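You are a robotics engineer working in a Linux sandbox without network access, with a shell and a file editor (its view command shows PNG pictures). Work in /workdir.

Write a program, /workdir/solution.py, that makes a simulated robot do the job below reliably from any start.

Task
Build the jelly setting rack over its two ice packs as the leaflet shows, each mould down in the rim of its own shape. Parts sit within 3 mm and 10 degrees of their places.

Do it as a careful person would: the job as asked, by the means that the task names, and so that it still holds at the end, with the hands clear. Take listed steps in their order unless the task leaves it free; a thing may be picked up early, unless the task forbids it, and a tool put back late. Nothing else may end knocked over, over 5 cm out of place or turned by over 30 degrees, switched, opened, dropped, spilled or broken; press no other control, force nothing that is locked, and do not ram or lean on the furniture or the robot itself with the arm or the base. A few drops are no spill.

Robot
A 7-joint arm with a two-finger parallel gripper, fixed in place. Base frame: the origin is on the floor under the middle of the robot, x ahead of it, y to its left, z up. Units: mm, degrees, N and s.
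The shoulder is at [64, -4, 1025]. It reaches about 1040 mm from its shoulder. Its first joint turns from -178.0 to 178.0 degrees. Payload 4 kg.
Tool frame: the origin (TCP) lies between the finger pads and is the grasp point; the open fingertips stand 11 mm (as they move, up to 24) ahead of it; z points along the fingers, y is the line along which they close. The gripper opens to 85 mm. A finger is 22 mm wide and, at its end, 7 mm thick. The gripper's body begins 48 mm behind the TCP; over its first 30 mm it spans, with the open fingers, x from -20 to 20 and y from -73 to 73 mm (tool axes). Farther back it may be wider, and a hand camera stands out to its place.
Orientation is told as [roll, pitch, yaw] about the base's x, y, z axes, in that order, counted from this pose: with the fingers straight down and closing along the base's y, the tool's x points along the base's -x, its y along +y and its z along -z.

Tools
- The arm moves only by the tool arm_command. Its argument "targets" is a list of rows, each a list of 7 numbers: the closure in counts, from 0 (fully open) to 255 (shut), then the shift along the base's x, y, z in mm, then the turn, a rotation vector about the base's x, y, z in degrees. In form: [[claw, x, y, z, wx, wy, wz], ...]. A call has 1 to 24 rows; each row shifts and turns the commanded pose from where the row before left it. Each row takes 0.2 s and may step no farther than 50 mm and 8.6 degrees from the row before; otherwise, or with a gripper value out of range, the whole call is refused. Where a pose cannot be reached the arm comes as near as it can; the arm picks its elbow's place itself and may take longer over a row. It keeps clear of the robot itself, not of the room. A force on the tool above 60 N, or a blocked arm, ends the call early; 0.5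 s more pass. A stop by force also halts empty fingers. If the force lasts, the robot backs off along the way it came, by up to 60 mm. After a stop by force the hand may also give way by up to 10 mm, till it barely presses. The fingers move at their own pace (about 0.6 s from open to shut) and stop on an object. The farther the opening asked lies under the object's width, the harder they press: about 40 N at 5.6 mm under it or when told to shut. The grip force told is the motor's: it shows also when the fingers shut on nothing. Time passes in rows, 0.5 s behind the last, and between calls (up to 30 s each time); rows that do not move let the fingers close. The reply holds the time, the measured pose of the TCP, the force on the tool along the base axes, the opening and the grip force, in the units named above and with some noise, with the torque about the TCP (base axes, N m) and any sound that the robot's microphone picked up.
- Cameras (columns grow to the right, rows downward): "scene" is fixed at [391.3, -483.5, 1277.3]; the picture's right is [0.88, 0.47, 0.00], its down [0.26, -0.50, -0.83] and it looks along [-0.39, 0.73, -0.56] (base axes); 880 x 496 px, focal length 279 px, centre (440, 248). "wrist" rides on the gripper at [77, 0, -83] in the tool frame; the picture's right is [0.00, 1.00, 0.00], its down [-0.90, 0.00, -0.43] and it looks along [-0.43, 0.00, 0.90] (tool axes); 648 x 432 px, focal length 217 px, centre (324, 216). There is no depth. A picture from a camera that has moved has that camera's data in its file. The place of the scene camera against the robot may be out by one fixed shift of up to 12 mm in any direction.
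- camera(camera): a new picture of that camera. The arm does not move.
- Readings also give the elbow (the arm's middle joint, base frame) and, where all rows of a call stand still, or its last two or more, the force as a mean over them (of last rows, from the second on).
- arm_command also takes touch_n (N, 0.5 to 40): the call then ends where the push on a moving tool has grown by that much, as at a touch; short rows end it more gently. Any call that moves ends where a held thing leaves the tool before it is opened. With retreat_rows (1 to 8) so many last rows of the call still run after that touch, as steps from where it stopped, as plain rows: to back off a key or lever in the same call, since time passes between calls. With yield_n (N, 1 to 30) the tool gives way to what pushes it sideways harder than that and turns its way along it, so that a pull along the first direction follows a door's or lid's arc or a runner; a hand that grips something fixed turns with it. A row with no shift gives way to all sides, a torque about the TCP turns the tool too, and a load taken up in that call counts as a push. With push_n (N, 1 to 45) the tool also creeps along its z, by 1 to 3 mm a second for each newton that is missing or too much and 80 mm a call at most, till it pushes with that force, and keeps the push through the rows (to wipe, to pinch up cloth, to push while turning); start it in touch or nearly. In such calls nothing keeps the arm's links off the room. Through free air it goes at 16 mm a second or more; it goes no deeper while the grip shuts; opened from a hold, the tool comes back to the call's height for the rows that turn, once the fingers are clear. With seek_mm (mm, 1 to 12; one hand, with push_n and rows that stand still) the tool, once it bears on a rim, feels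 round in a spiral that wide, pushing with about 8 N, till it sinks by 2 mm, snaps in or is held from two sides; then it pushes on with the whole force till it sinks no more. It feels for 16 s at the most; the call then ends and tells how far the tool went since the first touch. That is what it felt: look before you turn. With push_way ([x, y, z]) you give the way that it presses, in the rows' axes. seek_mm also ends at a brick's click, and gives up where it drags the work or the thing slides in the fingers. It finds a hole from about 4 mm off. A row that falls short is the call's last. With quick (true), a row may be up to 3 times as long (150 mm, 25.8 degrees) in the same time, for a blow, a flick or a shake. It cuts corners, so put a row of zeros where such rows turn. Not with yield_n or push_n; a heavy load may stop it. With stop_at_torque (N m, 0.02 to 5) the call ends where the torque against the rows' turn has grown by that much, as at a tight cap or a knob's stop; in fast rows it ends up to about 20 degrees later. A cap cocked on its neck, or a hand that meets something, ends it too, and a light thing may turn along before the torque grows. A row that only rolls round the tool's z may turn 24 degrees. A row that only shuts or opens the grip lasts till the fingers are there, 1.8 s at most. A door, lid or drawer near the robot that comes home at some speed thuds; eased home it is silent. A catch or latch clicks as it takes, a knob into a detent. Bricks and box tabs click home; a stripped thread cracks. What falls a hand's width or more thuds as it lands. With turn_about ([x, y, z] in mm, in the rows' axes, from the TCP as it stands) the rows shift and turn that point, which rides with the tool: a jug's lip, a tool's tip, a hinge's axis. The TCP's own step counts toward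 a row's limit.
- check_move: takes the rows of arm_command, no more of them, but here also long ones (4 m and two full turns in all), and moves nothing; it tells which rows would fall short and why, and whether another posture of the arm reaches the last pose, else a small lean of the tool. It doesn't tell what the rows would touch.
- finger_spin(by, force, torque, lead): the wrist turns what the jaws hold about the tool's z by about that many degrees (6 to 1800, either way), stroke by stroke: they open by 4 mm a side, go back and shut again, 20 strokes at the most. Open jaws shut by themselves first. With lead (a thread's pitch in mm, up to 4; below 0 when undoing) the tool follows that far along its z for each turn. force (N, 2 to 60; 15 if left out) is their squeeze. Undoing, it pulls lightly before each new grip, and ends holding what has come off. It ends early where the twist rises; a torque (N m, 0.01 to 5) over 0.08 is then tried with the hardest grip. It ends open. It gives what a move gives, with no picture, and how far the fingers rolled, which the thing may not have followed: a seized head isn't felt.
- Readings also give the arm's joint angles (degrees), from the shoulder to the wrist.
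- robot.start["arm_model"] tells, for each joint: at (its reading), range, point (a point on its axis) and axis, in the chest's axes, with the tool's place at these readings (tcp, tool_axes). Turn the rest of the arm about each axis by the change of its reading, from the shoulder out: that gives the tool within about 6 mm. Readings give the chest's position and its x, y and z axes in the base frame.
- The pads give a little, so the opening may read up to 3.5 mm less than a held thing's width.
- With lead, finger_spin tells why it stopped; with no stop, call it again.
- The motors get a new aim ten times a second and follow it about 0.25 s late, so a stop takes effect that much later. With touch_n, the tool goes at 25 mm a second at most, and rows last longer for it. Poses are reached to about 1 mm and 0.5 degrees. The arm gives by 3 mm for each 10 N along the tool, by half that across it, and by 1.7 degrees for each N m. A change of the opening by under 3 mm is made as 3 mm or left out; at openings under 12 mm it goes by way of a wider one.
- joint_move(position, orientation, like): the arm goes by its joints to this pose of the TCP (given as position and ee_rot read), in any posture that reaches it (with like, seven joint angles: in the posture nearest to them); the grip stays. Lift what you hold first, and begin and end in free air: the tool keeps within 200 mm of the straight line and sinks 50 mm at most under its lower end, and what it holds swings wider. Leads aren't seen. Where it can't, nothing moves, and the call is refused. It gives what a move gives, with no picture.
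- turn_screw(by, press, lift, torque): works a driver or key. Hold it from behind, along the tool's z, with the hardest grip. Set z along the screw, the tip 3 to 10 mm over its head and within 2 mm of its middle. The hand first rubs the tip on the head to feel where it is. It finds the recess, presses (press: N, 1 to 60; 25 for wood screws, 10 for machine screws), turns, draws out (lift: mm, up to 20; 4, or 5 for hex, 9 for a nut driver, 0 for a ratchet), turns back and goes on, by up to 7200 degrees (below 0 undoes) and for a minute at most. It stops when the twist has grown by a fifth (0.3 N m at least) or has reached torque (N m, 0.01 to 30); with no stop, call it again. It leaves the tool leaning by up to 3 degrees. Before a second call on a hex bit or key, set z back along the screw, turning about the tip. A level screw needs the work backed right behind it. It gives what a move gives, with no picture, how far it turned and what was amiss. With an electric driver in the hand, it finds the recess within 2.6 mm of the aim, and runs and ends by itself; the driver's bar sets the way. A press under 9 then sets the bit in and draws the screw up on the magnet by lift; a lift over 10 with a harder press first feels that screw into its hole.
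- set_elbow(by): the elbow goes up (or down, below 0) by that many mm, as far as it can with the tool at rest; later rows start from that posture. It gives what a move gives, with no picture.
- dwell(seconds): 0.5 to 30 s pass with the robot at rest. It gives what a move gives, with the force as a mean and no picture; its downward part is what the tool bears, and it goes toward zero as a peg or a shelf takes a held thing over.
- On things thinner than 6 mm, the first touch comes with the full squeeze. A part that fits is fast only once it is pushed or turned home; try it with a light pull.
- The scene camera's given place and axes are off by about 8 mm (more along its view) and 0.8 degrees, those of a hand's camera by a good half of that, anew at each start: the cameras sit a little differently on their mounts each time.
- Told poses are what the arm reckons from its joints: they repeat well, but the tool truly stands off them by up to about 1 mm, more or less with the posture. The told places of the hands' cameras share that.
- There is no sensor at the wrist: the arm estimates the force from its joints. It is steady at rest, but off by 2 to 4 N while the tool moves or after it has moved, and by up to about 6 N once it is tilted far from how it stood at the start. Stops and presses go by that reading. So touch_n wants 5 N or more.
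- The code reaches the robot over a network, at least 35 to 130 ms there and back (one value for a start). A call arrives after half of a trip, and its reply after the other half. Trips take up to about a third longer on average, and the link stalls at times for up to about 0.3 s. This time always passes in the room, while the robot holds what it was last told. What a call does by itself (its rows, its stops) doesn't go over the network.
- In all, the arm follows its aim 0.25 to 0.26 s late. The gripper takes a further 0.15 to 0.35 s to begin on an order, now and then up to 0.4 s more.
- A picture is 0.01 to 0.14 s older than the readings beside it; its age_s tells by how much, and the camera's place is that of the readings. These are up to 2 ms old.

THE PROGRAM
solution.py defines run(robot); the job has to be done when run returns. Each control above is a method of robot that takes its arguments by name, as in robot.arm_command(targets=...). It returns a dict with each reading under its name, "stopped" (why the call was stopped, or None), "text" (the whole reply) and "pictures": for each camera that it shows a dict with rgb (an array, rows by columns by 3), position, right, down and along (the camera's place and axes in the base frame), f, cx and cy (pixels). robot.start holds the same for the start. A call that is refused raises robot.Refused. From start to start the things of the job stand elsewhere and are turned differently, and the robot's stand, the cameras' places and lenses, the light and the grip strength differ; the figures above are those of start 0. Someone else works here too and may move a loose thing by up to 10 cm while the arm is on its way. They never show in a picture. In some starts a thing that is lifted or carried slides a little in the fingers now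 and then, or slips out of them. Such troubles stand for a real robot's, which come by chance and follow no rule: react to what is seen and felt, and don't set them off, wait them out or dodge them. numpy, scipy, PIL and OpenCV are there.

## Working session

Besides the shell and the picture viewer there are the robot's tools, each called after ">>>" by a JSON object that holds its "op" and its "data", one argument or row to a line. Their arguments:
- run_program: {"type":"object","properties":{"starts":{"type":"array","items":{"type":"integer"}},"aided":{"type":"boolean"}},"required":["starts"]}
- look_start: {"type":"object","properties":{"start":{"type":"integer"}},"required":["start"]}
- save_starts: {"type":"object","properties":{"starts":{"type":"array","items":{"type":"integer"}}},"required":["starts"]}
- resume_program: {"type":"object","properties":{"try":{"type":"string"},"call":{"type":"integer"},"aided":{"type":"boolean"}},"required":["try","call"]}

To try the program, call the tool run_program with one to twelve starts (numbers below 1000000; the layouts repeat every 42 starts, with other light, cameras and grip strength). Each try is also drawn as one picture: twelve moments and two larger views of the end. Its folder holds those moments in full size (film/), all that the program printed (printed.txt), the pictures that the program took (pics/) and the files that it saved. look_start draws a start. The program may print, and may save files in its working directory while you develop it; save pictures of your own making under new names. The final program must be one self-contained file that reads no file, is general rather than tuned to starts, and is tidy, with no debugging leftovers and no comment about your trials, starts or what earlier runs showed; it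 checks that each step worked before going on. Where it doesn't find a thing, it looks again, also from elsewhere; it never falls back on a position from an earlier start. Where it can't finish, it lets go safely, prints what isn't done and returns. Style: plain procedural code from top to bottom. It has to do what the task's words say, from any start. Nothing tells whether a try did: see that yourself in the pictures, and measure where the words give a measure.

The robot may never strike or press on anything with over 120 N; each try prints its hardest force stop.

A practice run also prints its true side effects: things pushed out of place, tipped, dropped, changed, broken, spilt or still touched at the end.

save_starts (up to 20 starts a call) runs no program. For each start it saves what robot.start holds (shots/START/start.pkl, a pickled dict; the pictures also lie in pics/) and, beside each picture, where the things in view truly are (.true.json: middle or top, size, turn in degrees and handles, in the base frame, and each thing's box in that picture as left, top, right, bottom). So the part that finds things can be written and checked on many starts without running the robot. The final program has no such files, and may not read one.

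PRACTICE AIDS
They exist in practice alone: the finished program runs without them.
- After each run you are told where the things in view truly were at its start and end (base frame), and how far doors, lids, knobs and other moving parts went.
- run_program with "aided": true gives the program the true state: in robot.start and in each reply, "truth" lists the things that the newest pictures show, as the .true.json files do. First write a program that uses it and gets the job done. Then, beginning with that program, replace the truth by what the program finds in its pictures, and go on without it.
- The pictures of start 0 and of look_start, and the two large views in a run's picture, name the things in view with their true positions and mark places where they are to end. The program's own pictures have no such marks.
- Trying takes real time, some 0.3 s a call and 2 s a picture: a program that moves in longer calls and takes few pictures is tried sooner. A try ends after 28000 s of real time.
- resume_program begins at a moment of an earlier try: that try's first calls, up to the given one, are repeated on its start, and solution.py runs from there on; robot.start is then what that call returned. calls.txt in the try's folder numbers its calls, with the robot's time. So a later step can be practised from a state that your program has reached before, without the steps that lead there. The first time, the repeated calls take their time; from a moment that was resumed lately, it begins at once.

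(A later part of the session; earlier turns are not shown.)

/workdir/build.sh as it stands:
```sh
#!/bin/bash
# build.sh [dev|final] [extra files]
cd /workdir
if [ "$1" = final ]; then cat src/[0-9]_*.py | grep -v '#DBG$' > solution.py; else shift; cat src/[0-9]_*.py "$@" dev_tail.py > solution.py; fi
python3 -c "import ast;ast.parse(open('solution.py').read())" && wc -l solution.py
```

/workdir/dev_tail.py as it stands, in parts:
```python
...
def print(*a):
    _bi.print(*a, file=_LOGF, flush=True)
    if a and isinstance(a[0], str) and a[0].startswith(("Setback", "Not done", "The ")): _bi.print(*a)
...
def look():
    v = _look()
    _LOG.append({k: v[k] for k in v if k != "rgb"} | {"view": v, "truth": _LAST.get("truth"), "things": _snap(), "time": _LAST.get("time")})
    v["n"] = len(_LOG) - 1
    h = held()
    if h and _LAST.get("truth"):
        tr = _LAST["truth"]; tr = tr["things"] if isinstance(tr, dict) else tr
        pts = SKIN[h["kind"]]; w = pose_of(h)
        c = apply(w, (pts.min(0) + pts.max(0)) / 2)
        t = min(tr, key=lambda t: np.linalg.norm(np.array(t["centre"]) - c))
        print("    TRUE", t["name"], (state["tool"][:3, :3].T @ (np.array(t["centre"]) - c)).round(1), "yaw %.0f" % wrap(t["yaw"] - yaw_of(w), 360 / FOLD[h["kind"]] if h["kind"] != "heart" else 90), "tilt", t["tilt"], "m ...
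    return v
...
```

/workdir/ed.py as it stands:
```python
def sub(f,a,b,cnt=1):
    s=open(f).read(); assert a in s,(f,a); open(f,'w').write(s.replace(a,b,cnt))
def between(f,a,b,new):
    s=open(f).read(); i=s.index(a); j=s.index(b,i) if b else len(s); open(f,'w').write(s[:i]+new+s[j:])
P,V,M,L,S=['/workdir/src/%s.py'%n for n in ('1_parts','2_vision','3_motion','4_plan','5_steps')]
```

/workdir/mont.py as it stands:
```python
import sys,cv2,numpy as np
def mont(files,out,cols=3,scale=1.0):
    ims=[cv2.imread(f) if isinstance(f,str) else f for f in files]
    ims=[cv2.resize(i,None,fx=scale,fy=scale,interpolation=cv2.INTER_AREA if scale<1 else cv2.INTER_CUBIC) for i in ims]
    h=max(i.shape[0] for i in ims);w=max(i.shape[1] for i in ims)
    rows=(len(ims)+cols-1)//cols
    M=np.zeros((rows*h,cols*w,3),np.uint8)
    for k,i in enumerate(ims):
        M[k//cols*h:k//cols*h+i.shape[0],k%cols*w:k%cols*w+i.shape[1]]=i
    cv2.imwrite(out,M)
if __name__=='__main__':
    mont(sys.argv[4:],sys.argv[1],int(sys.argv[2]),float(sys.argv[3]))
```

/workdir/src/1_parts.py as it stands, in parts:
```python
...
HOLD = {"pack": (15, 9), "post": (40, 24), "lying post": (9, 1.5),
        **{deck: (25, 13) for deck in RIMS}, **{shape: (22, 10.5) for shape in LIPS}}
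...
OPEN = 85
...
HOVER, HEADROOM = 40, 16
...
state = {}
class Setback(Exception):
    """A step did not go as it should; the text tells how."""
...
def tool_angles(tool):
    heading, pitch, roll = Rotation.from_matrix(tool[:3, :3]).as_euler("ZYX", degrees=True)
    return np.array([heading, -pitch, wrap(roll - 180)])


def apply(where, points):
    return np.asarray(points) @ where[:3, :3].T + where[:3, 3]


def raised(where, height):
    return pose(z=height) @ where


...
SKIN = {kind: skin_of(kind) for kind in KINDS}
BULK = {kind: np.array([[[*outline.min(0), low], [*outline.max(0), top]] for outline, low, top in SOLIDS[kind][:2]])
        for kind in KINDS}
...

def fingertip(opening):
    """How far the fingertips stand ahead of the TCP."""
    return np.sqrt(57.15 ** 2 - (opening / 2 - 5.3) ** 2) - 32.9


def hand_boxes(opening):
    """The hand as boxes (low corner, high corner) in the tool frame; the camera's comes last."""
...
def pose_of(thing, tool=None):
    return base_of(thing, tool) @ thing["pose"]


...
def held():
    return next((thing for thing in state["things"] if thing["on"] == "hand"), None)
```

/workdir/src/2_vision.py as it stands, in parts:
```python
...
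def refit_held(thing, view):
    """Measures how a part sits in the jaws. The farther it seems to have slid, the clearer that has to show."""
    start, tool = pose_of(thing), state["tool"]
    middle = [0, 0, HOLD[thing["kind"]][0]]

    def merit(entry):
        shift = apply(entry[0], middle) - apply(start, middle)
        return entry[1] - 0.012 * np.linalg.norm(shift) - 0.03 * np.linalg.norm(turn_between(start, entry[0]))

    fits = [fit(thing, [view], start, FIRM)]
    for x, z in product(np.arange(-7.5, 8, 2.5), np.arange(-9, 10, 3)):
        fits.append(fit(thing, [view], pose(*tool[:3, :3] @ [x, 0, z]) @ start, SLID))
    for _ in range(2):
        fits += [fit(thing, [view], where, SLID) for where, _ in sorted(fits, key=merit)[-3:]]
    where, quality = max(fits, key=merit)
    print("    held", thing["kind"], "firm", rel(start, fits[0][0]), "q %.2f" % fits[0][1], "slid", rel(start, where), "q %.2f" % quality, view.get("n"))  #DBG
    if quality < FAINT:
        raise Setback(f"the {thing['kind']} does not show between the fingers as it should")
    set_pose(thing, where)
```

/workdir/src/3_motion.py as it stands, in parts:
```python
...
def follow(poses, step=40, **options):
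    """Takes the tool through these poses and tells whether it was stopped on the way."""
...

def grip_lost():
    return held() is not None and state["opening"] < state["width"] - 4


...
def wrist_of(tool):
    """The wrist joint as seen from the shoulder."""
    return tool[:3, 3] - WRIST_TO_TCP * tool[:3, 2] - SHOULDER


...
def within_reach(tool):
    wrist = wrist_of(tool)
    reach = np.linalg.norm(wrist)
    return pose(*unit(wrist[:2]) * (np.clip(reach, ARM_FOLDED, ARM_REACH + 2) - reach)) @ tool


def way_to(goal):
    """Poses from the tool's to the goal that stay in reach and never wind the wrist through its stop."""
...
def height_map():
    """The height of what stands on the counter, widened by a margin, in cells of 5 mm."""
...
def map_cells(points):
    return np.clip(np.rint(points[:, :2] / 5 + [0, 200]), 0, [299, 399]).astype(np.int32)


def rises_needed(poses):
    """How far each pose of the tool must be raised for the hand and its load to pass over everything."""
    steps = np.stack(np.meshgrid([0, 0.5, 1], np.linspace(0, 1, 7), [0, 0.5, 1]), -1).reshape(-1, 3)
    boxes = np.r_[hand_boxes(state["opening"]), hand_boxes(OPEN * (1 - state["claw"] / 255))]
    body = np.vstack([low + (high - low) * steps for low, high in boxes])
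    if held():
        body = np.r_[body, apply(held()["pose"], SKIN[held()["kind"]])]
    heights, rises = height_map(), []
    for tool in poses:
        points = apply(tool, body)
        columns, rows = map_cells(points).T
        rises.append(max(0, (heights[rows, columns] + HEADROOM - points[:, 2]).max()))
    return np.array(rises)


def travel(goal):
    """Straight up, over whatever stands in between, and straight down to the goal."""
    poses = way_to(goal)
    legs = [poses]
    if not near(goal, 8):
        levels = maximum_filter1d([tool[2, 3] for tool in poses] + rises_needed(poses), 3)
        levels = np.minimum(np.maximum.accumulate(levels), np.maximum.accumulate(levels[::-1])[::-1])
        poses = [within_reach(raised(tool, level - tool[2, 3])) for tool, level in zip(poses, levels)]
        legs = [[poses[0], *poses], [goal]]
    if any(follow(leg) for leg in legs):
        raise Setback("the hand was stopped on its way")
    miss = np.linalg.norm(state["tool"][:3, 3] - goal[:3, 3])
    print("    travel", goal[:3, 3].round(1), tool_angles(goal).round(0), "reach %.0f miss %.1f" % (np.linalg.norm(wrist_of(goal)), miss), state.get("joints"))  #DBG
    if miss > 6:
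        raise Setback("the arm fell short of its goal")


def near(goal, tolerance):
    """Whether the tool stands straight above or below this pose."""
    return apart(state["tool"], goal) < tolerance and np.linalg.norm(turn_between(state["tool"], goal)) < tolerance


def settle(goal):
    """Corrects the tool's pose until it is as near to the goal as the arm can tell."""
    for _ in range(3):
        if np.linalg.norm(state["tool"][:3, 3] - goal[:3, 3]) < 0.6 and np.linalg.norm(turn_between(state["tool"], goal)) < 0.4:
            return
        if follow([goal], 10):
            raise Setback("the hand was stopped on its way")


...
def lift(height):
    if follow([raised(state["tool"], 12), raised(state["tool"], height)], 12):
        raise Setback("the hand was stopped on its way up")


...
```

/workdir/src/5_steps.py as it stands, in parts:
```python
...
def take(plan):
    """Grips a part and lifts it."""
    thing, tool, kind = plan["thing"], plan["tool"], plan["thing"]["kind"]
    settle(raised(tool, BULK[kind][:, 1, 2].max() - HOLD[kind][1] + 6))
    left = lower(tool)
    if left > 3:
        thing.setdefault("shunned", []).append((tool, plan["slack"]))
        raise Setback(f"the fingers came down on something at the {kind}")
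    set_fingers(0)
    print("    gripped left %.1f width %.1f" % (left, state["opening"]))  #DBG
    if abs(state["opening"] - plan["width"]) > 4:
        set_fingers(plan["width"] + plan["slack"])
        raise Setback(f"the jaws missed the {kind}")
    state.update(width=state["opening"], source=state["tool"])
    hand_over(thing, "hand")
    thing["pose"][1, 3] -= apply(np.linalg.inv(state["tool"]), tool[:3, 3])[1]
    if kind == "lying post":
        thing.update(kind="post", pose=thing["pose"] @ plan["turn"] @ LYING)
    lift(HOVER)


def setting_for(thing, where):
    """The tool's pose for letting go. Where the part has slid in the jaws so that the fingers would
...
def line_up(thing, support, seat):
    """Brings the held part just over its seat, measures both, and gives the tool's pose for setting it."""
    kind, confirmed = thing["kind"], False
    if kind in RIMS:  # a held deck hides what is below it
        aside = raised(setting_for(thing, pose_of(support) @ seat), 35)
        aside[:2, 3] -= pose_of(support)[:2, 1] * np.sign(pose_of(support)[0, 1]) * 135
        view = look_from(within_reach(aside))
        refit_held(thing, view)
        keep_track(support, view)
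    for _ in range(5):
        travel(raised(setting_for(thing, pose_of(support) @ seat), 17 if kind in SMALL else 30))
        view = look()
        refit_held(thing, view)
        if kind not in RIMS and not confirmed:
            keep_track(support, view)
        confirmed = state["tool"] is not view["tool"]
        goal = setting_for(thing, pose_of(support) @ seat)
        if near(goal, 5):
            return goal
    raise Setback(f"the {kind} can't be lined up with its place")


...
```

```bash
cd /workdir && ./lg.sh 015_start60 015_start61 015_start59 015_start45 015_start48 015_start42 015_start47 015_start49 | cut -c1-220
```

```text
== 015_start60
  held leaf firm [0.4 0.8 0.8 | -0.2 0.5 -0.3] q 0.89 slid [0.4 0.8 0.8 | -0.2 0.5 -0.3] q 0.89 34 || deep leaf mould [-0.3 1.3 3.2] yaw -29 tilt 1 mine 0.7 34
  held square firm [-0.2 -0.4 0.8 | 0.0 0.8 -0.2] q 0.91 slid [-0.2 -0.4 0.8 | 0.0 0.8 -0.2] q 0.91 85 || deep square mould [-1.6 -0.1 2.4] yaw -0 tilt 1 mine 0.4 85
  The rack is built.
  real seconds 2467.0078361034393 cpu 209.802130196 sim None
== 015_start61
  held white deck firm [0.3 -0.2 -0.2 | -0.0 0.1 -0.1] q 0.56 slid [0.3 -0.2 -0.3 | -0.0 0.0 -0.1] q 0.57 18 || mould deck [ 0.1 -0.8 -0. ] yaw -0 tilt 0 mine 0.3 18
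  CHECK heart [ 0.5 -0. -0.1] turn 1.5 tilt 4.0 q 0.87 39
  CHECK post [-1.4 2.3 4.3] turn 0.0 tilt 1.1 q 0.71 61
  held teal deck firm [-0.7 0.7 0.4 | -0.2 -2.1 -0.2] q 0.52 slid [-2.0 0.5 5.3 | 0.4 -0.1 0.0] q 0.89 66 || mould deck [-3.2 0.1 6. ] yaw -0 tilt 0 mine 0.1 66
  held hexagon firm [-0.2 -0.4 -0.0 | 0.0 0.1 -0.1] q -0.17 slid [-0.7 -0.3 -5.5 | -0.1 -2.2 -0.9] q 0.92 79 || deep hexagon mould [-1.1 0.3 -5.2] yaw -29 tilt 2 mine 0.2 79
  held square firm [0.5 -0.1 1.3 | -0.0 -0.0 0.1] q 0.88 slid [0.5 -0.1 1.3 | -0.0 -0.0 0.1] q 0.88 87 || deep square mould [-1.3 0.5 3.8] yaw 0 tilt 0 mine 0.1 87
  The rack is built.
  real seconds 2550.6100792884827 cpu 232.368062442 sim None
== 015_start59
  held star firm [-0.7 0.8 -0.2 | -0.2 -0.5 0.6] q 0.71 slid [-1.2 0.4 -2.2 | 0.4 -3.8 0.6] q 0.94 22 || deep star mould [-0.9 -0. -1.1] yaw -19 tilt 4 mine 0.2 22
  The rack is built.
  real seconds 2561.1321432590485 cpu 220.587451159 sim None
== 015_start45
  The rack is built.
  real seconds 2581.5962266921997 cpu 239.245051626 sim None
== 015_start48
  held square firm [-0.2 0.4 0.9 | -0.0 0.0 -0.1] q 0.91 slid [-0.2 0.4 0.9 | -0.0 0.0 -0.1] q 0.91 85 || deep square mould [-1.9 -0.8 1.7] yaw 0 tilt 0 mine 0.2 85
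  The rack is built.
  real seconds 2564.1852123737335 cpu 229.608139596 sim None
== 015_start42
  held square firm [-0.1 0.7 1.4 | -0.0 0.6 0.2] q 0.90 slid [-0.1 0.7 1.4 | -0.0 0.6 0.2] q 0.90 86 || deep square mould [-1.3 0.9 3.2] yaw 0 tilt 0 mine 0.1 86
  The rack is built.
  real seconds 2501.901325941086 cpu 223.435029452 sim None
== 015_start47
  held star firm [-1.0 0.3 -0.4 | 0.1 -1.9 0.3] q 0.92 slid [-1.0 0.3 -0.4 | 0.1 -1.9 0.3] q 0.92 22 || deep star mould [-3.3 1. 0. ] yaw -18 tilt 4 mine 0.4 22
  lowered left -2.3 [-0.6 0.2 -2.3] [-0. 0
  held heart firm [0.7 0.4 1.1 | 0.1 0.7 0.3] q 0.89 slid [0.7 0.4 1.1 | 0.1 0.7 0.3] q 0.89 38 || deep heart mould [-0.9 0.1 2.5] yaw 0 tilt 0 mine 0.4 38
  CHECK post [ 0.3 1.1 -0.8] turn 0.0 tilt 4.1 q 0.62 60
  CHECK post [-1.2 2.3 3.7] turn 0.0 tilt 1.4 q 0.64 62
  held hexagon firm [0.1 0.4 1.2 | -0.1 0.6 -0.2] q 0.92 slid [0.1 0.4 1.2 | -0.1 0.6 -0.2] q 0.92 84 || deep hexagon mould [-1.8 -0.6 2.6] yaw -30 tilt 0 mine 0.4 84
  Setback: the jaws missed the hexagon.
  fallen hexagon (629.1 -128.1 743.9 y54.7 t0.0) 0.98
  fallen hexagon (629.2 -128.0 743.9 y54.6 t0.5) 0.98
  SEARCH hexagon (628.9 -128.0 743.7 y54.6 t0.0) q 0.98
  The rack is built.
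  real seconds 2600.040605068207 cpu 229.251992129 sim None
== 015_start49
  Setback: the jaws missed the star.
  fallen star (697.2 -68.8 742.8 y15.1 t0.0) 0.96
  fallen star (696.4 -71.2 744.9 y14.1 t5.6) 0.79
  SEARCH star (697.0 -68.7 743.0 y15.1 t0.0) q 0.96
  The rack is built.
  real seconds 2615.222698688507 cpu 234.285688783 sim None
```

```bash
cd /workdir && (dmesg 2>/dev/null | grep -i -E "oom|killed" | tail -5); ./lg.sh 015_start43 015_start58 015_start44 015_start46 | cut -c1-220; grep -n "" runs/015_start43/log.txt | sed -n '/STEP post/,$p' | cut -c1-220; ls runs/015_start43/pics | tail -5
```

```text
== 015_start43
  held pack firm [4.6 -0.7 1.0 | 0.1 2.0 -0.2] q 0.52 slid [-0.6 -0.2 7.2 | 0.3 -0.9 -0.2] q 0.91 9 || flat ice pack [ 0.3 -0. 6.5] yaw 0 tilt 0 mine 0.4 9
  held white deck firm [0.6 -0.5 0.0 | 0.1 -0.5 0.6] q -0.25 slid [-1.6 0.3 17.4 | 0.3 -0.4 0.0] q 0.65 17 || mould deck [-1.7 0.3 17.2] yaw -0 tilt 0 mine 0.3 17
  REPLY 159.2 stopped in row 2: the held thing left the tool; the commanded pose is now the measured one [0.6, 1 [0.6, 1.6, -0.2] 0.0 []
  Setback: the white deck has slipped.
  The white deck has slipped out of the fingers.
  fallen white deck (536.5 265.6 767.3 y92.3 t0.0) 0.68
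  fallen white deck (536.5 265.6 767.3 y92.3 t0.0) 0.68
  SEARCH white deck (536.6 265.5 767.8 y92.3 t0.0) q 0.68
  fallen post (353.7 205.7 820.3 y0.8 t14.6) 0.40
  fallen lying post (373.4 106.2 742.0 y147.9 t0.0) 0.88
  fallen lying post (341.4 180.3 746.1 y90.1 t6.6) 0.91
  fallen lying post (384.5 177.6 745.8 y68.1 t0.0) 0.88
  fallen lying post (342.2 180.8 746.8 y89.9 t0.0) 0.88
  fallen lying post (384.5 177.6 745.8 y68.1 t0.0) 0.88
  fallen lying post (373.5 106.3 742.1 y147.8 t0.0) 0.89
  fallen lying post (458.6 98.6 855.7 y4.2 t8.8) 0.59
  fallen lying post (481.0 138.9 823.8 y0.4 t8.0) 0.52
  SEARCH lying post (342.0 181.1 745.9 y90.4 t0.0) q 0.91
  fallen post (464.3 146.0 764.1 y-0.0 t3.7) 0.54
  fallen lying post (373.7 106.1 742.0 y148.1 t0.0) 0.89
  fallen lying post (385.1 178.3 747.2 y67.8 t5.8) 0.85
  fallen lying post (385.1 178.3 747.2 y67.8 t5.8) 0.85
  fallen lying post (373.7 106.1 742.2 y148.0 t0.0) 0.90
  fallen lying post (341.0 179.3 744.3 y90.8 t12.1) 0.79
  fallen lying post (373.5 102.1 749.5 y147.7 t24.1) 0.70
  fallen lying post (410.8 96.4 770.3 y3.2 t0.0) 0.44
  SEARCH lying post (373.3 105.9 740.9 y148.0 t0.0) q 0.90
  Setback: the fingers came down on something at the lying post.
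  fallen post (366.3 129.2 754.8 y0.5 t12.1) 0.42
  fallen lying post (373.6 105.7 740.6 y148.0 t0.0) 0.88
  fallen lying post (384.7 177.8 746.0 y67.8 t0.0) 0.83
  fallen lying post (384.7 177.8 745.8 y67.7 t0.0) 0.86
  SEARCH lying post (373.8 105.6 741.0 y148.0 t0.0) q 0.88
  fallen post (465.9 155.4 759.8 y-0.0 t3.7) 0.54
  fallen lying post (384.5 177.0 746.1 y68.5 t0.0) 0.80
  fallen lying post (384.4 177.0 745.6 y68.8 t0.0) 0.78
  fallen lying post (389.0 185.5 754.8 y66.0 t0.0) 0.53
  fallen lying post (474.8 153.2 836.8 y-177.5 t4.0) 0.48
  fallen lying post (460.4 154.4 856.6 y-176.8 t23.8) 0.54
  fallen lying post (474.5 181.1 766.9 y100.2 t18.8) 0.41
  fallen lying post (464.9 147.9 847.1 y2.0 t7.5) 0.57
  fallen lying post (472.6 154.2 835.1 y2.8 t4.0) 0.47
  fallen lying post (473.2 155.8 832.5 y2.2 t10.0) 0.48
  SEARCH lying post (385.3 178.2 746.1 y68.4 t6.8) q 0.80
  nearby post (400.1 210.2 752.6 y-0.1 t0.0) -> (382.4 152.8 752.6 y-0.0 t0.0) q 0.46
== 015_start58
  lowered left -2.4 [-0.1 0.6 -2.4] [-0.2 
== 015_start44
  held leaf firm [0.9 0.9 -0.1 | -0.0 -0.3 1.9] q 0.71 slid [0.9 0.9 -0.1 | -0.0 -0.3 1.9] q 0.71 34 || deep leaf mould [0.4 1.3 2.5] yaw -29 tilt 1 mine 0.1 34
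  CHECK post [ 0.3 -0.2 0.2] turn 0.0 tilt 4.0 q 0.76 62
== 015_start46
  held star firm [-0.7 0.1 0.5 | 0.0 -0.1 -0.1] q 0.94 slid [-0.7 0.1 0.5 | 0.0 -0.1 -0.1] q 0.94 22 || deep star mould [-3.4 1.7 1.6] yaw -18 tilt 0 mine 0.4 22
  held star firm [-0.4 -0.4 -0.0 | -0.1 -0.2 0.4] q 0.93 slid [-0.2 -0.4 -0.2 | -0.2 -0.1 0.3] q 0.93 26 || deep star mould [1.2 1.1 0.2] yaw -19 tilt 1 mine 0.3 26
  held leaf firm [-1.8 0.4 -0.2 | -0.0 0.4 -1.8] q 0.65 slid [0.6 0.3 -6.0 | 0.2 -0.1 -1.8] q 0.91 34 || deep leaf mould [-0. 0. -5.] yaw -28 tilt 1 mine 0.3 34
  CHECK post [-0.3 2.2 2. ] turn 0.0 tilt 0.0 q 0.55 61
180:STEP post (587.5 365.8 777.6 y92.4 t0.0)
181:  plan post cost 0.3 width 18.0 slack 14.0
182:    travel [399.4 167.9 841.6] [30.  5.  0.] reach 373 miss 0.4 [7.9, 26.9, -24.2, 120.2, 20.8, 31.8, -16.5]
183:    refit post (400.1 168.3 752.6 y-0.1 t0.0) -> (398.4 171.5 752.6 y-8.1 t0.0) q 0.28 [49]
184:    travel [292.4 214.8 859.9] [ 1. 18.  0.] reach 284 miss 0.2 [66.7, 14.4, 11.8, 137.9, 34.6, 20.6, -85.9]
185:    travel [371.7  54.5 859.9] [51. 18.  0.] reach 284 miss 0.6 [-49.0, 24.9, -56.8, 136.2, 24.2, 18.6, 25.9]
186:    refit post (400.1 168.3 752.6 y-0.1 t0.0) -> (392.9 173.3 752.6 y-0.1 t0.0) q 0.22 [49, 50, 51]
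187:    travel [295.6 219.7 846.9] [ 1. 18.  0.] reach 284 miss 1.0 [72.2, 17.8, 19.0, 137.7, 29.6, 17.1, -81.1]
188:    travel [377.6  54.  846.9] [51. 18.  0.] reach 284 miss 0.3 [-45.3, 27.4, -53.0, 136.2, 30.2, 16.5, 20.9]
189:    fallen post (353.7 205.7 820.3 y0.8 t14.6) 0.40
190:    fallen lying post (373.4 106.2 742.0 y147.9 t0.0) 0.88
191:    fallen lying post (341.4 180.3 746.1 y90.1 t6.6) 0.91
192:    fallen lying post (384.5 177.6 745.8 y68.1 t0.0) 0.88
193:    fallen lying post (342.2 180.8 746.8 y89.9 t0.0) 0.88
194:    fallen lying post (384.5 177.6 745.8 y68.1 t0.0) 0.88
195:    fallen lying post (373.5 106.3 742.1 y147.8 t0.0) 0.89
196:    fallen lying post (458.6 98.6 855.7 y4.2 t8.8) 0.59
197:    fallen lying post (481.0 138.9 823.8 y0.4 t8.0) 0.52
198:    travel [240.7 248.8 853.4] [ 8. 18.  0.] reach 280 miss 1.2 [88.8, 16.1, 23.3, 139.1, 29.3, 18.8, -86.4]
199:    travel [361.5  60.2 853.4] [58. 18.  0.] reach 280 miss 0.4 [-49.2, 26.9, -57.6, 136.7, 25.2, 19.0, 31.3]
200:  SEARCH lying post (342.0 181.1 745.9 y90.4 t0.0) q 0.91
201:    refit post (400.1 210.2 752.6 y-0.1 t0.0) -> (407.3 201.8 752.6 y-4.1 t0.0) q 0.14 [49]
202:  plan post cost 0.1 width 18.0 slack 14.0
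203:    travel [359.7 167.7 841.6] [60.  5.  0.] reach 344 miss 1.6 [-3.7, 27.4, -39.9, 125.9, 29.9, 31.1, 1.9]
204:    refit post (360.1 168.3 752.6 y-0.1 t0.0) -> (360.2 168.4 752.6 y-0.1 t0.0) q 0.09 [56]
205:    travel [260.4 232.9 859.9] [ 4. 18.  0.] reach 281 miss 0.8 [62.0, 14.6, -3.7, 138.0, 43.5, 25.0, -100.7]
206:    travel [363.2  49.6 859.9] [54. 18.  0.] reach 281 miss 1.2 [-55.3, 28.8, -64.5, 136.9, 35.2, 21.1, 18.6]
207:    refit post (360.1 168.3 752.6 y-0.1 t0.0) -> (355.8 175.9 752.4 y-0.1 t0.0) q 0.17 [56, 57, 58]
208:    travel [263.1 238.7 846.9] [ 4. 18.  0.] reach 281 miss 0.8 [70.0, 16.9, 6.9, 138.1, 40.6, 20.4, -96.9]
209:    travel [369.6  48.9 846.9] [54. 18.  0.] reach 281 miss 0.4 [-51.6, 30.3, -59.8, 136.9, 38.8, 18.6, 16.6]
210:    fallen post (464.3 146.0 764.1 y-0.0 t3.7) 0.54
211:    fallen lying post (373.7 106.1 742.0 y148.1 t0.0) 0.89
212:    fallen lying post (385.1 178.3 747.2 y67.8 t5.8) 0.85
213:    fallen lying post (385.1 178.3 747.2 y67.8 t5.8) 0.85
214:    fallen lying post (373.7 106.1 742.2 y148.0 t0.0) 0.90
215:    fallen lying post (341.0 179.3 744.3 y90.8 t12.1) 0.79
216:    fallen lying post (373.5 102.1 749.5 y147.7 t24.1) 0.70
217:    fallen lying post (410.8 96.4 770.3 y3.2 t0.0) 0.44
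218:    travel [294.3 200.5 849.5] [-6. 18.  0.] reach 279 miss 1.0 [65.6, 16.7, 11.1, 138.4, 38.4, 20.9, -97.1]
219:    travel [367.9 -17.  849.5] [44. 18.  0.] reach 279 miss 0.4 [-64.5, 29.4, -60.0, 137.0, 34.8, 19.2, 21.8]
220:  SEARCH lying post (373.3 105.9 740.9 y148.0 t0.0) q 0.90
221:    refit post (360.2 210.3 752.6 y-0.1 t0.0) -> (360.5 210.2 752.6 y-0.0 t0.0) q 0.30 [56]
222:    refit post (400.1 210.2 752.6 y-0.1 t0.0) -> (400.9 210.5 752.6 y-0.1 t0.0) q 0.37 [56]
223:  plan lying post cost 1.7 width 18.0 slack 14.0
224:    travel [380.8 101.2 808.9] [-32. -25.  -0.] reach 438 miss 0.6 [-16.7, 43.3, -30.9, 107.8, 5.0, 52.4, -45.9]
225:    refit lying post (373.3 105.9 740.9 y148.0 t0.0) -> (369.7 107.7 740.5 y148.4 t0.0) q 0.82 [63]
226:    refit post (400.1 210.2 752.6 y-0.1 t0.0) -> (400.5 209.1 752.6 y-0.1 t0.0) q 0.11 [63]
227:  plan lying post cost 1.7 width 18.0 slack 14.0
228:    travel [377.2 103.1 808.9] [-32. -25.  -0.] reach 435 miss 0.6 [-16.5, 43.0, -31.0, 108.7, 4.8, 51.8, -46.1]
229:    refit lying post (369.7 107.7 740.9 y148.4 t0.0) -> (370.0 107.7 740.5 y148.6 t0.0) q 0.83 [64]
230:    refit post (400.1 210.2 752.6 y-0.1 t0.0) -> (400.3 208.7 752.8 y-0.1 t0.0) q 0.09 [64]
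231:    REPLY 512.8 stopped in row 9: the force on the tool changed by as much as was asked; the commanded pose now lies on the row's line, as far along as the tool got [0.9, 3.5, 1.8] 31.6 []
232:Setback: the fingers came down on something at the lying post.
233:    travel [291.3 204.4 846.9] [-6. 18.  0.] reach 279 miss 0.8 [53.5, 17.2, -4.6, 138.5, 49.0, 23.6, -109.0]
234:    travel [368.2 -17.1 846.9] [44. 18.  0.] reach 279 miss 0.8 [-66.3, 32.8, -64.3, 136.9, 45.0, 21.7, 11.8]
235:    fallen post (366.3 129.2 754.8 y0.5 t12.1) 0.42
236:    fallen lying post (373.6 105.7 740.6 y148.0 t0.0) 0.88
237:    fallen lying post (384.7 177.8 746.0 y67.8 t0.0) 0.83
238:    fallen lying post (384.7 177.8 745.8 y67.7 t0.0) 0.86
239:    travel [294.8 201.  847.8] [-6. 18.  0.] reach 280 miss 0.9 [55.6, 16.6, -0.4, 138.4, 45.0, 22.6, -103.9]
240:    travel [368.6 -17.8 847.8] [44. 18.  0.] reach 280 miss 0.8 [-65.7, 31.4, -62.9, 137.1, 42.8, 20.7, 13.6]
241:  SEARCH lying post (373.8 105.6 741.0 y148.0 t0.0) q 0.88
242:STEP post (587.5 365.8 777.6 y92.4 t0.0)
243:  plan post cost 0.1 width 18.0 slack 14.0
244:    travel [360.2 210.3 840.8] [30. -0.  0.] reach 387 miss 1.3 [3.4, 33.1, -43.6, 117.5, 33.8, 42.2, -38.3]
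245:    refit post (360.2 210.3 752.6 y-0.1 t0.0) -> (360.4 210.0 752.6 y-0.1 t0.0) q 0.17 [69]
246:    travel [250.1 249.1 859.9] [10. 18.  0.] reach 283 miss 1.2 [53.5, 15.7, -16.7, 137.2, 49.4, 26.8, -104.0]
247:    travel [359.   93.7 859.9] [60. 18.  0.] reach 283 miss 0.5 [-47.2, 29.9, -66.1, 136.3, 40.0, 22.4, 11.0]
248:    refit post (360.2 210.3 752.6 y-0.1 t0.0) -> (360.2 210.0 752.5 y-0.0 t0.1) q 0.15 [69, 70, 71]
249:    travel [252.5 254.7 846.9] [10. 18.  0.] reach 283 miss 0.9 [63.0, 17.7, -5.4, 137.6, 49.4, 22.3, -103.6]
250:    travel [365.1  94.  846.9] [60. 18.  0.] reach 283 miss 0.9 [-43.1, 31.4, -60.9, 136.3, 43.4, 19.8, 9.0]
251:    fallen post (465.9 155.4 759.8 y-0.0 t3.7) 0.54
252:    fallen lying post (384.5 177.0 746.1 y68.5 t0.0) 0.80
253:    fallen lying post (384.4 177.0 745.6 y68.8 t0.0) 0.78
254:    fallen lying post (389.0 185.5 754.8 y66.0 t0.0) 0.53
255:    fallen lying post (474.8 153.2 836.8 y-177.5 t4.0) 0.48
256:    fallen lying post (460.4 154.4 856.6 y-176.8 t23.8) 0.54
257:    fallen lying post (474.5 181.1 766.9 y100.2 t18.8) 0.41
258:    fallen lying post (464.9 147.9 847.1 y2.0 t7.5) 0.57
259:    fallen lying post (472.6 154.2 835.1 y2.8 t4.0) 0.47
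260:    fallen lying post (473.2 155.8 832.5 y2.2 t10.0) 0.48
261:    travel [280.  228.4 853.4] [ 4. 18.  0.] reach 283 miss 0.7 [59.6, 16.0, -1.2, 137.7, 44.5, 22.1, -98.1]
262:    travel [371.1  61.4 853.4] [54. 18.  0.] reach 283 miss 0.6 [-50.2, 29.7, -61.6, 136.0, 38.0, 20.3, 13.3]
263:  SEARCH lying post (385.3 178.2 746.1 y68.4 t6.8) q 0.80
264:    refit post (400.1 210.2 752.6 y-0.1 t0.0) -> (396.1 202.3 752.6 y-0.1 t0.0) q 0.32 [69]
265:    nearby post (400.1 210.2 752.6 y-0.1 t0.0) -> (382.4 152.8 752.6 y-0.0 t0.0) q 0.46
266:  plan lying post cost 6.4 width 18.0 slack 14.0
267:    travel [385.6 185.  814.7] [ 66. -20.  -5.] reach 458 miss 1.1 [13.4, 46.7, -42.5, 103.5, 43.4, 67.3, -10.3]
347_wrist.png
350_wrist.json
350_wrist.png
353_wrist.json
353_wrist.png
```

```bash
cd /workdir && grep -n "" runs/015_start43/log.txt | sed -n '/STEP pack/,/STEP star/p' | cut -c1-220; ls runs/015_start43/pics | grep png | head -30 | tr '\n' ' '
```

```text
31:STEP pack (533.9 307.5 744.6 y92.3 t0.0)
32:  plan pack cost 2.6 width 50.0 slack 6.0
33:    travel [380.  282.5 812.4] [ 0. -0.  0.] reach 438 miss 0.1 [31.8, 35.5, -13.3, 107.8, 11.9, 38.4, -52.5]
34:    refit pack (380.0 282.5 742.6 y90.0 t0.0) -> (379.7 282.3 742.4 y90.0 t0.0) q 0.94 [8]
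35:    refit post (400.1 168.3 752.6 y-0.1 t0.0) -> (400.3 169.8 753.0 y7.9 t0.1) q 0.79 [8]
36:    refit post (400.1 210.2 752.6 y-0.1 t0.0) -> (400.2 211.2 752.9 y-0.1 t0.1) q 0.87 [8]
37:    gripped left 0.2 width 50.0
38:    travel [534.  307.5 804.9] [ 3. -0.  0.] reach 572 miss 1.2 [24.9, 49.3, -14.6, 78.8, 13.5, 53.1, -39.8]
39:    TRUE flat ice pack [ 0.3 -0.   6.5] yaw 0 tilt 0 mine 0.4 9
40:    held pack firm [4.6 -0.7 1.0 | 0.1 2.0 -0.2] q 0.52 slid [-0.6 -0.2 7.2 | 0.3 -0.9 -0.2] q 0.91 9
41:    refit pan (535.6 265.5 739.6 y92.3 t0.0) -> (535.2 265.2 739.4 y92.3 t0.0) q 0.92 [9]
42:    lowered left -0.3 [ 0.1 -0.3 -0.3] [-0.2 -0.1 -0.3]
43:    travel [537.3 227.1 831.4] [ 2.  1. -0.] reach 537 miss 1.3 [17.3, 42.9, -14.1, 86.9, 13.1, 51.1, -33.5]
44:    refit pan (535.2 265.2 739.6 y92.3 t0.0) -> (535.3 265.4 739.3 y92.3 t0.0) q 0.89 [10, 11]
45:  CHECK pack [-0.1 -0.9 -0.6] turn 0.1 tilt 0.1 q 0.93 10
46:STEP pack (537.0 223.5 744.6 y92.3 t0.0)
47:  plan pack cost 2.2 width 50.0 slack 6.0
48:    travel [380.2 358.3 812.4] [-0. -0.  0.] reach 490 miss 0.6 [39.1, 40.2, -13.6, 97.2, 12.0, 44.2, -58.7]
49:    refit pack (380.2 358.3 742.6 y89.7 t0.0) -> (380.0 358.1 742.4 y90.0 t0.0) q 0.94 [12]
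50:    refit post (360.2 210.3 752.6 y-0.1 t0.0) -> (361.0 211.8 753.1 y-0.1 t0.1) q 0.80 [12]
51:    gripped left 0.5 width 50.0
52:    travel [536.6 223.5 805.2] [ 2.  0. -0.] reach 534 miss 1.2 [16.2, 45.4, -15.0, 87.6, 14.3, 48.9, -33.8]
53:    TRUE flat ice pack [-0.3 -0.1 -0.5] yaw 0 tilt 0 mine 0.1 13
54:    held pack firm [-0.5 -0.0 0.3 | 0.0 -0.4 0.1] q 0.93 slid [-0.5 -0.0 0.3 | 0.0 -0.4 0.1] q 0.93 13
55:    refit pan (535.3 265.4 739.6 y92.3 t0.0) -> (535.4 265.4 739.1 y92.3 t0.0) q 0.74 [13]
56:    lowered left -0.4 [-0.   0.5 -0.4] [-0.2  0.4 -0.3]
57:    travel [540.2 143.8 825.1] [ 2.  0. -0.] reach 513 miss 0.9 [7.6, 41.2, -14.8, 92.5, 13.6, 48.1, -25.9]
58:    refit pan (535.4 265.4 739.6 y92.3 t0.0) -> (535.2 265.5 738.9 y92.3 t0.1) q 0.78 [14, 15]
59:  CHECK pack [ 0.6 -0.1 -0.9] turn -0.4 tilt 0.1 q 0.95 14
60:STEP white deck (535.2 265.5 767.6 y92.3 t0.0)
61:  plan white deck cost 0.6 width 8.0 slack 14.0
62:    travel [437.  616.3 820.7] [85.  5.  0.] reach 706 miss 1.2 [50.3, 70.1, -31.3, 32.2, 27.7, 77.0, 18.9]
63:    refit white deck (437.1 617.4 742.6 y85.0 t0.0) -> (436.8 617.3 743.1 y85.1 t0.0) q 0.66 [16]
64:    gripped left -0.3 width 8.0
65:    travel [400.3 258.8 864.4] [92.  5. -0.] reach 438 miss 0.6 [5.0, 34.5, -42.8, 107.7, 27.5, 45.1, 31.2]
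66:    TRUE mould deck [-1.7  0.3 17.2] yaw -0 tilt 0 mine 0.3 17
67:    held white deck firm [0.6 -0.5 0.0 | 0.1 -0.5 0.6] q -0.25 slid [-1.6 0.3 17.4 | 0.3 -0.4 0.0] q 0.65 17
68:    refit pan (535.2 265.5 739.6 y92.3 t0.0) -> (535.6 265.6 739.6 y92.4 t0.0) q 0.93 [17]
69:    travel [535.  264.2 852.8] [92.  5. -0.] reach 546 miss 1.0 [4.3, 47.2, -39.9, 84.3, 29.0, 56.1, 42.9]
70:    TRUE mould deck [-0.4 -0.1 -0.6] yaw -0 tilt 0 mine 0.1 18
71:    held white deck firm [0.0 -0.5 -0.2 | 0.1 -0.0 0.0] q 0.69 slid [0.0 -0.5 -0.4 | 0.1 -0.0 0.0] q 0.69 18
72:    REPLY 159.2 stopped in row 2: the held thing left the tool; the commanded pose is now the measured one [0.6, 1.6, -0.2] 0.0 []
73:Setback: the white deck has slipped.
74:The white deck has slipped out of the fingers.
75:    travel [422.4 299.3 847.5] [ 4. 18.  0.] reach 413 miss 1.5 [51.4, 29.1, 5.2, 113.4, 22.1, 26.3, -61.9]
76:    travel [505.3 150.6 847.5] [54. 18.  0.] reach 413 miss 0.3 [-18.6, 36.9, -42.1, 112.3, 27.7, 26.7, 16.3]
77:    fallen white deck (536.5 265.6 767.3 y92.3 t0.0) 0.68
78:    fallen white deck (536.5 265.6 767.3 y92.3 t0.0) 0.68
79:    travel [422.4 299.5 874.6] [ 4. 18.  0.] reach 422 miss 0.2 [47.1, 26.3, -0.6, 111.7, 25.0, 31.3, -64.0]
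80:    travel [505.3 150.8 874.6] [54. 18.  0.] reach 422 miss 0.5 [-18.7, 33.3, -41.8, 110.5, 20.3, 30.5, 22.3]
81:  SEARCH white deck (536.6 265.5 767.8 y92.3 t0.0) q 0.68
82:    travel [422.6 299.4 875.1] [ 4. 18.  0.] reach 422 miss 0.5 [46.9, 26.1, -0.5, 111.8, 24.6, 30.9, -63.6]
83:    travel [505.4 150.7 875.1] [54. 18.  0.] reach 422 miss 0.3 [-18.6, 33.0, -41.6, 110.5, 19.9, 30.6, 22.7]
84:    refit pan (535.6 265.6 739.6 y92.4 t0.0) -> (535.5 265.7 739.8 y92.3 t0.1) q 0.85 [23, 24]
85:  CHECK white deck [-0.4 -1.1  0.2] turn 0.1 tilt 0.1 q 0.69 23
86:STEP star (573.8 266.8 770.6 y2.3 t0.0)
000_scene.png 000_wrist.png 005_wrist.png 009_wrist.png 013_wrist.png 017_wrist.png 022_wrist.png 026_wrist.png 029_wrist.png 033_wrist.png 037_wrist.png 048_wrist.png 055_wrist.png 059_wrist.png 062_wrist.png 071_wrist.png 079_wrist.png 082_wrist.png 086_wrist.png 094_wrist.png 098_wrist.png 105_wrist.png 108_wrist.png 112_wrist.png 115_wrist.png 119_wrist.png 122_wrist.png 125_wrist.png 133_wrist.png 141_wrist.png 
```

```bash
cd /workdir && python3 - <<'E'
import cv2,glob
from mont import mont
fs=sorted(glob.glob('runs/015_start43/pics/*_wrist.png'),key=lambda f:int(f.split('/')[-1].split('_')[0]))[1:]
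print(len(fs))
mont([cv2.imread(fs[i]) for i in (16,17,18,19,49,50)],'view/a.png',2,1)
E
```

```text
77
```

View /workdir/view/a.png

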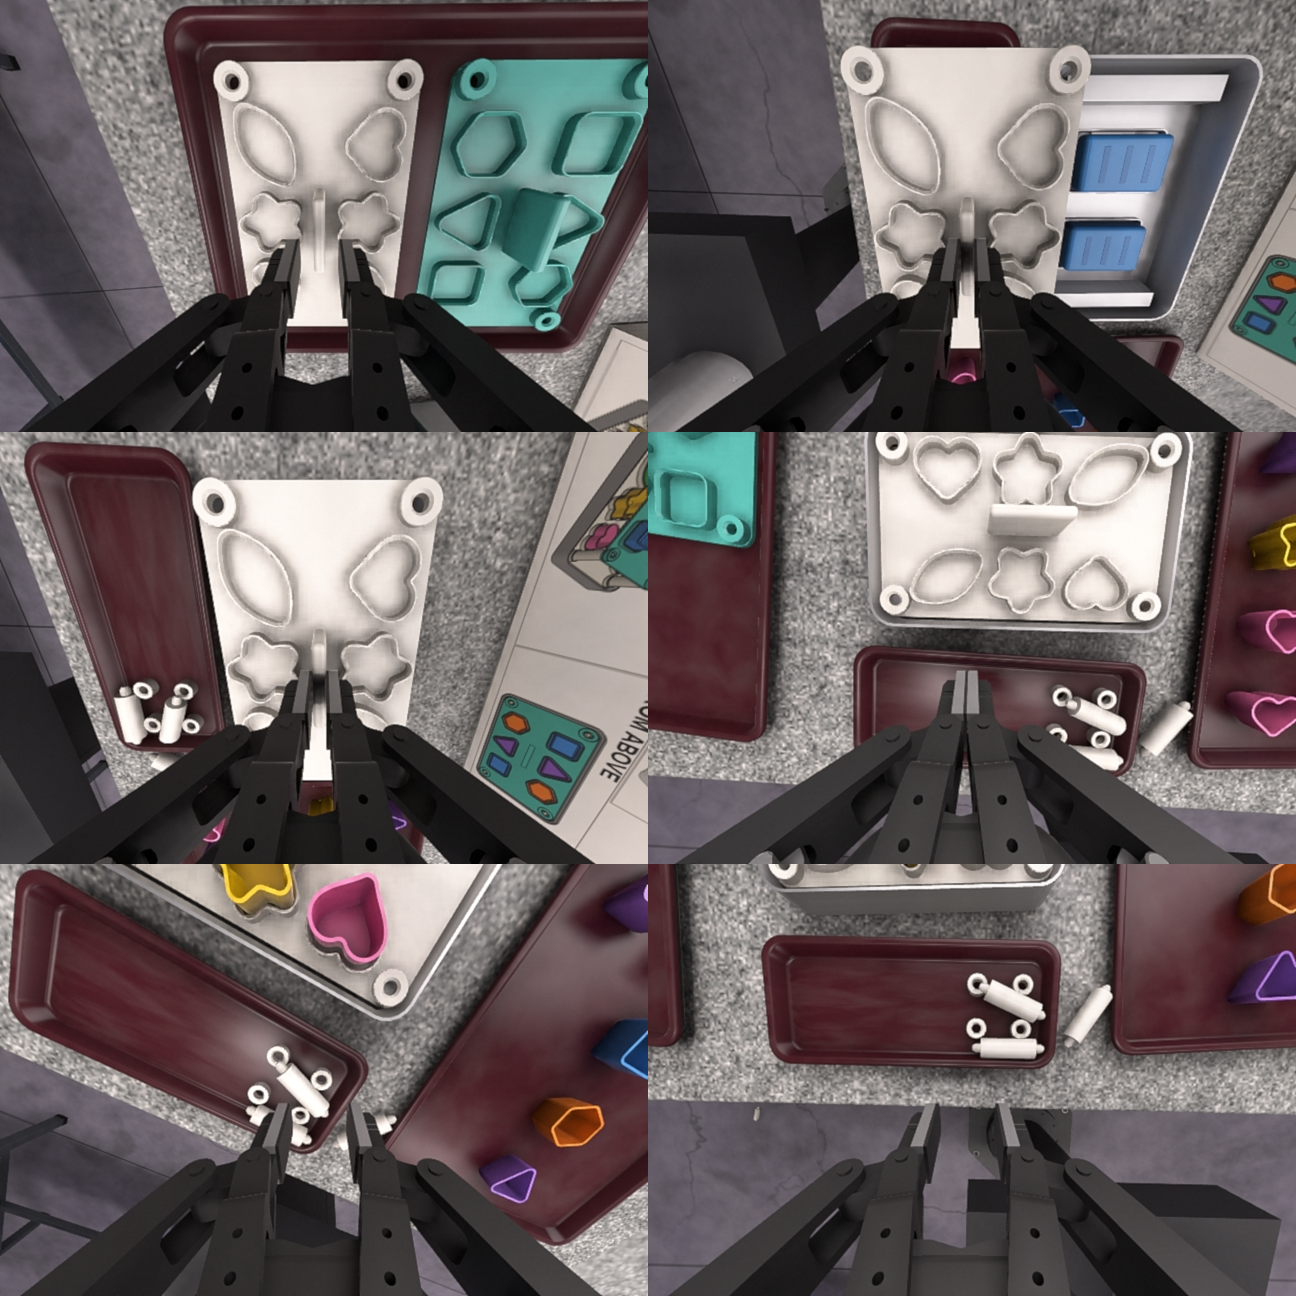

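```bash
cd /workdir && cat > slides.py <<'E'
import re,glob,sys,numpy as np
for f in sorted(glob.glob('runs/01[2-9]_*/log.txt')+glob.glob('runs/0[2-9]*/log.txt')):
    if len(sys.argv)>1 and not any(a in f for a in sys.argv[1:]): continue
    out=[];n=0
    for l in open(f):
        s=l.strip()
        if s.startswith('held'):
            n+=1
            v=[float(x) for x in re.findall(r'-?\d+\.\d*',s)]
            kind=s.split(' firm')[0][5:]
            if np.linalg.norm(v[7:10])>3 or max(map(abs,v[10:13]))>2.5: out.append('%s(%.0f,%.0f,%.0f|%.0f,%.0f,%.0f)'%(kind[:5],*v[7:13]))
    print(f.split('/')[1],n,' '.join(out))
E
python3 slides.py
```

```text
013_start10 23 
013_start11 22 
013_start12 22 white(-2,0,5|-0,0,0) star(-2,-0,-2|0,-4,0) heart(-2,0,-3|0,-3,-2) hexag(-0,-0,-3|0,-1,-0)
013_start13 24 heart(-2,1,-3|-2,4,2)
013_start14 22 leaf(-0,0,-8|1,-1,-2) post(-3,0,2|-0,0,-0) post(-4,0,1|-0,1,0) trian(-1,-0,-3|1,-0,-0)
013_start15 22 
013_start2 22 
013_start9 23 heart(-2,0,-1|-1,-1,3)
014_start16 13 
014_start17 22 trian(-1,-0,-5|1,-1,-0)
014_start18 26 star(-2,1,-2|-0,1,-0) leaf(-1,1,3|1,0,-0)
014_start19 13 star(-2,-0,3|-1,-0,-0) leaf(-1,1,3|-0,-0,-0)
015_start42 23 white(-2,-0,5|0,-0,-0)
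015_start43 10 pack(-1,-0,7|0,-1,-0) white(-2,0,17|0,-0,0)
015_start44 17 
015_start45 22 
015_start46 19 white(-2,-0,4|0,-0,0) leaf(1,0,-6|0,-0,-2)
015_start47 22 leaf(-0,0,3|1,1,-0) teal (-5,0,4|0,0,-0)
015_start48 22 trian(-2,0,3|-0,-1,-0)
015_start49 22 star(-1,-0,-3|1,1,0) trian(-2,-1,3|0,-1,-0)
015_start58 14 star(-2,-0,3|0,-0,-0) leaf(-0,1,4|-0,0,-0) heart(-1,1,2|-0,-0,-1) post(-1,-1,3|0,0,0)
015_start59 22 star(-1,0,-2|0,-4,1)
015_start60 22 trian(-1,1,-3|-1,-1,-0)
015_start61 22 leaf(0,-0,-3|0,0,-2) teal (-2,0,5|0,-0,0) hexag(-1,-0,-6|-0,-2,-1)
```

```bash
cd /workdir && python3 - <<'E'
from ed import *
between(M, 'def rises_needed(poses):', 'def near(goal', '''def rises_needed(poses):
    """How far each pose of the tool must be raised for the hand and its load, even if that slides
    down to the fingertips, to pass over everything."""
    steps = np.stack(np.meshgrid([0, 0.5, 1], np.linspace(0, 1, 7), [0, 0.5, 1]), -1).reshape(-1, 3)
    boxes = np.r_[hand_boxes(state["opening"]), hand_boxes(OPEN * (1 - state["claw"] / 255))]
    body = np.vstack([low + (high - low) * steps for low, high in boxes])
    if held():
        load = apply(held()["pose"], SKIN[held()["kind"]])
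        body = np.r_[body, load, load + [0, 0, grip_depth(held()["kind"]) - HEADROOM / 2]]
    heights, rises = height_map(), []
    for tool in poses:
        points = apply(tool, body)
        columns, rows = map_cells(points).T
        rises.append(max(0, (heights[rows, columns] + HEADROOM - points[:, 2]).max()))
    return np.array(rises)


def travel(goal):
    """Straight up, over whatever stands in between, and straight down to the goal; with a load, feeling the way down."""
    if not near(goal, 8):
        poses = way_to(goal)
        levels = maximum_filter1d([tool[2, 3] for tool in poses] + rises_needed(poses), 3)
        levels = np.minimum(np.maximum.accumulate(levels), np.maximum.accumulate(levels[::-1])[::-1])
        poses = [within_reach(raised(tool, level - tool[2, 3])) for tool, level in zip(poses, levels)]
        move([poses[0], *poses])
    if held():
        move([goal], 5, touch_n=12)
    else:
        move([goal])
    miss = np.linalg.norm(state["tool"][:3, 3] - goal[:3, 3])
    print("    travel", goal[:3, 3].round(1), tool_angles(goal).round(0), "reach %.0f miss %.1f" % (np.linalg.norm(wrist_of(goal)), miss), state.get("joints"))  #DBG
    if miss > 6:
        raise Setback("the arm fell short of its goal")


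''')
sub(M, '''def grip_lost():''', '''def move(poses, step=40, **options):
    if follow(poses, step, **options):
        raise Setback("the hand was stopped on its way")


def grip_lost():''')
sub(M, '''        if follow([goal], 10):
            raise Setback("the hand was stopped on its way")
''', '''        move([goal], 10)
''')
sub(M, '''    if follow([raised(state["tool"], 12), raised(state["tool"], height)], 12):
        raise Setback("the hand was stopped on its way up")
''', '''    move([raised(state["tool"], 12), raised(state["tool"], height)], 12)
''')
sub(P, '''def fingertip(opening):''', '''def grip_depth(kind):
    """How far the fingers reach down over a part's top."""
    return BULK[kind][:, 1, 2].max() - HOLD[kind][1]


def fingertip(opening):''')
sub(S, '''    settle(raised(tool, BULK[kind][:, 1, 2].max() - HOLD[kind][1] + 6))''', '''    settle(raised(tool, grip_depth(kind) + 6))''')
sub(V, '''np.arange(-9, 10, 3)):''', '''np.arange(-9, min(grip_depth(thing["kind"]), 22), 3)):''')
sub(S, '''        aside = raised(setting_for(thing, pose_of(support) @ seat), 35)
        aside[:2, 3] -= pose_of(support)[:2, 1] * np.sign(pose_of(support)[0, 1]) * 135
''', '''        aside, (along, across) = raised(setting_for(thing, pose_of(support) @ seat), 35), pose_of(support)[:2, :2].T
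        aside[:2, 3] += 90 * along * np.sign(along @ (state["tool"] - aside)[:2, 3]) - 135 * across * np.sign(across[0])
''')
sub('dev_tail.py', '''| {"view": v, ''', '''| {"view": v if len(_LOG) < 8 else {"camera": v["camera"]}, ''')
E
./build.sh dev
```

```text
1361 solution.py
```

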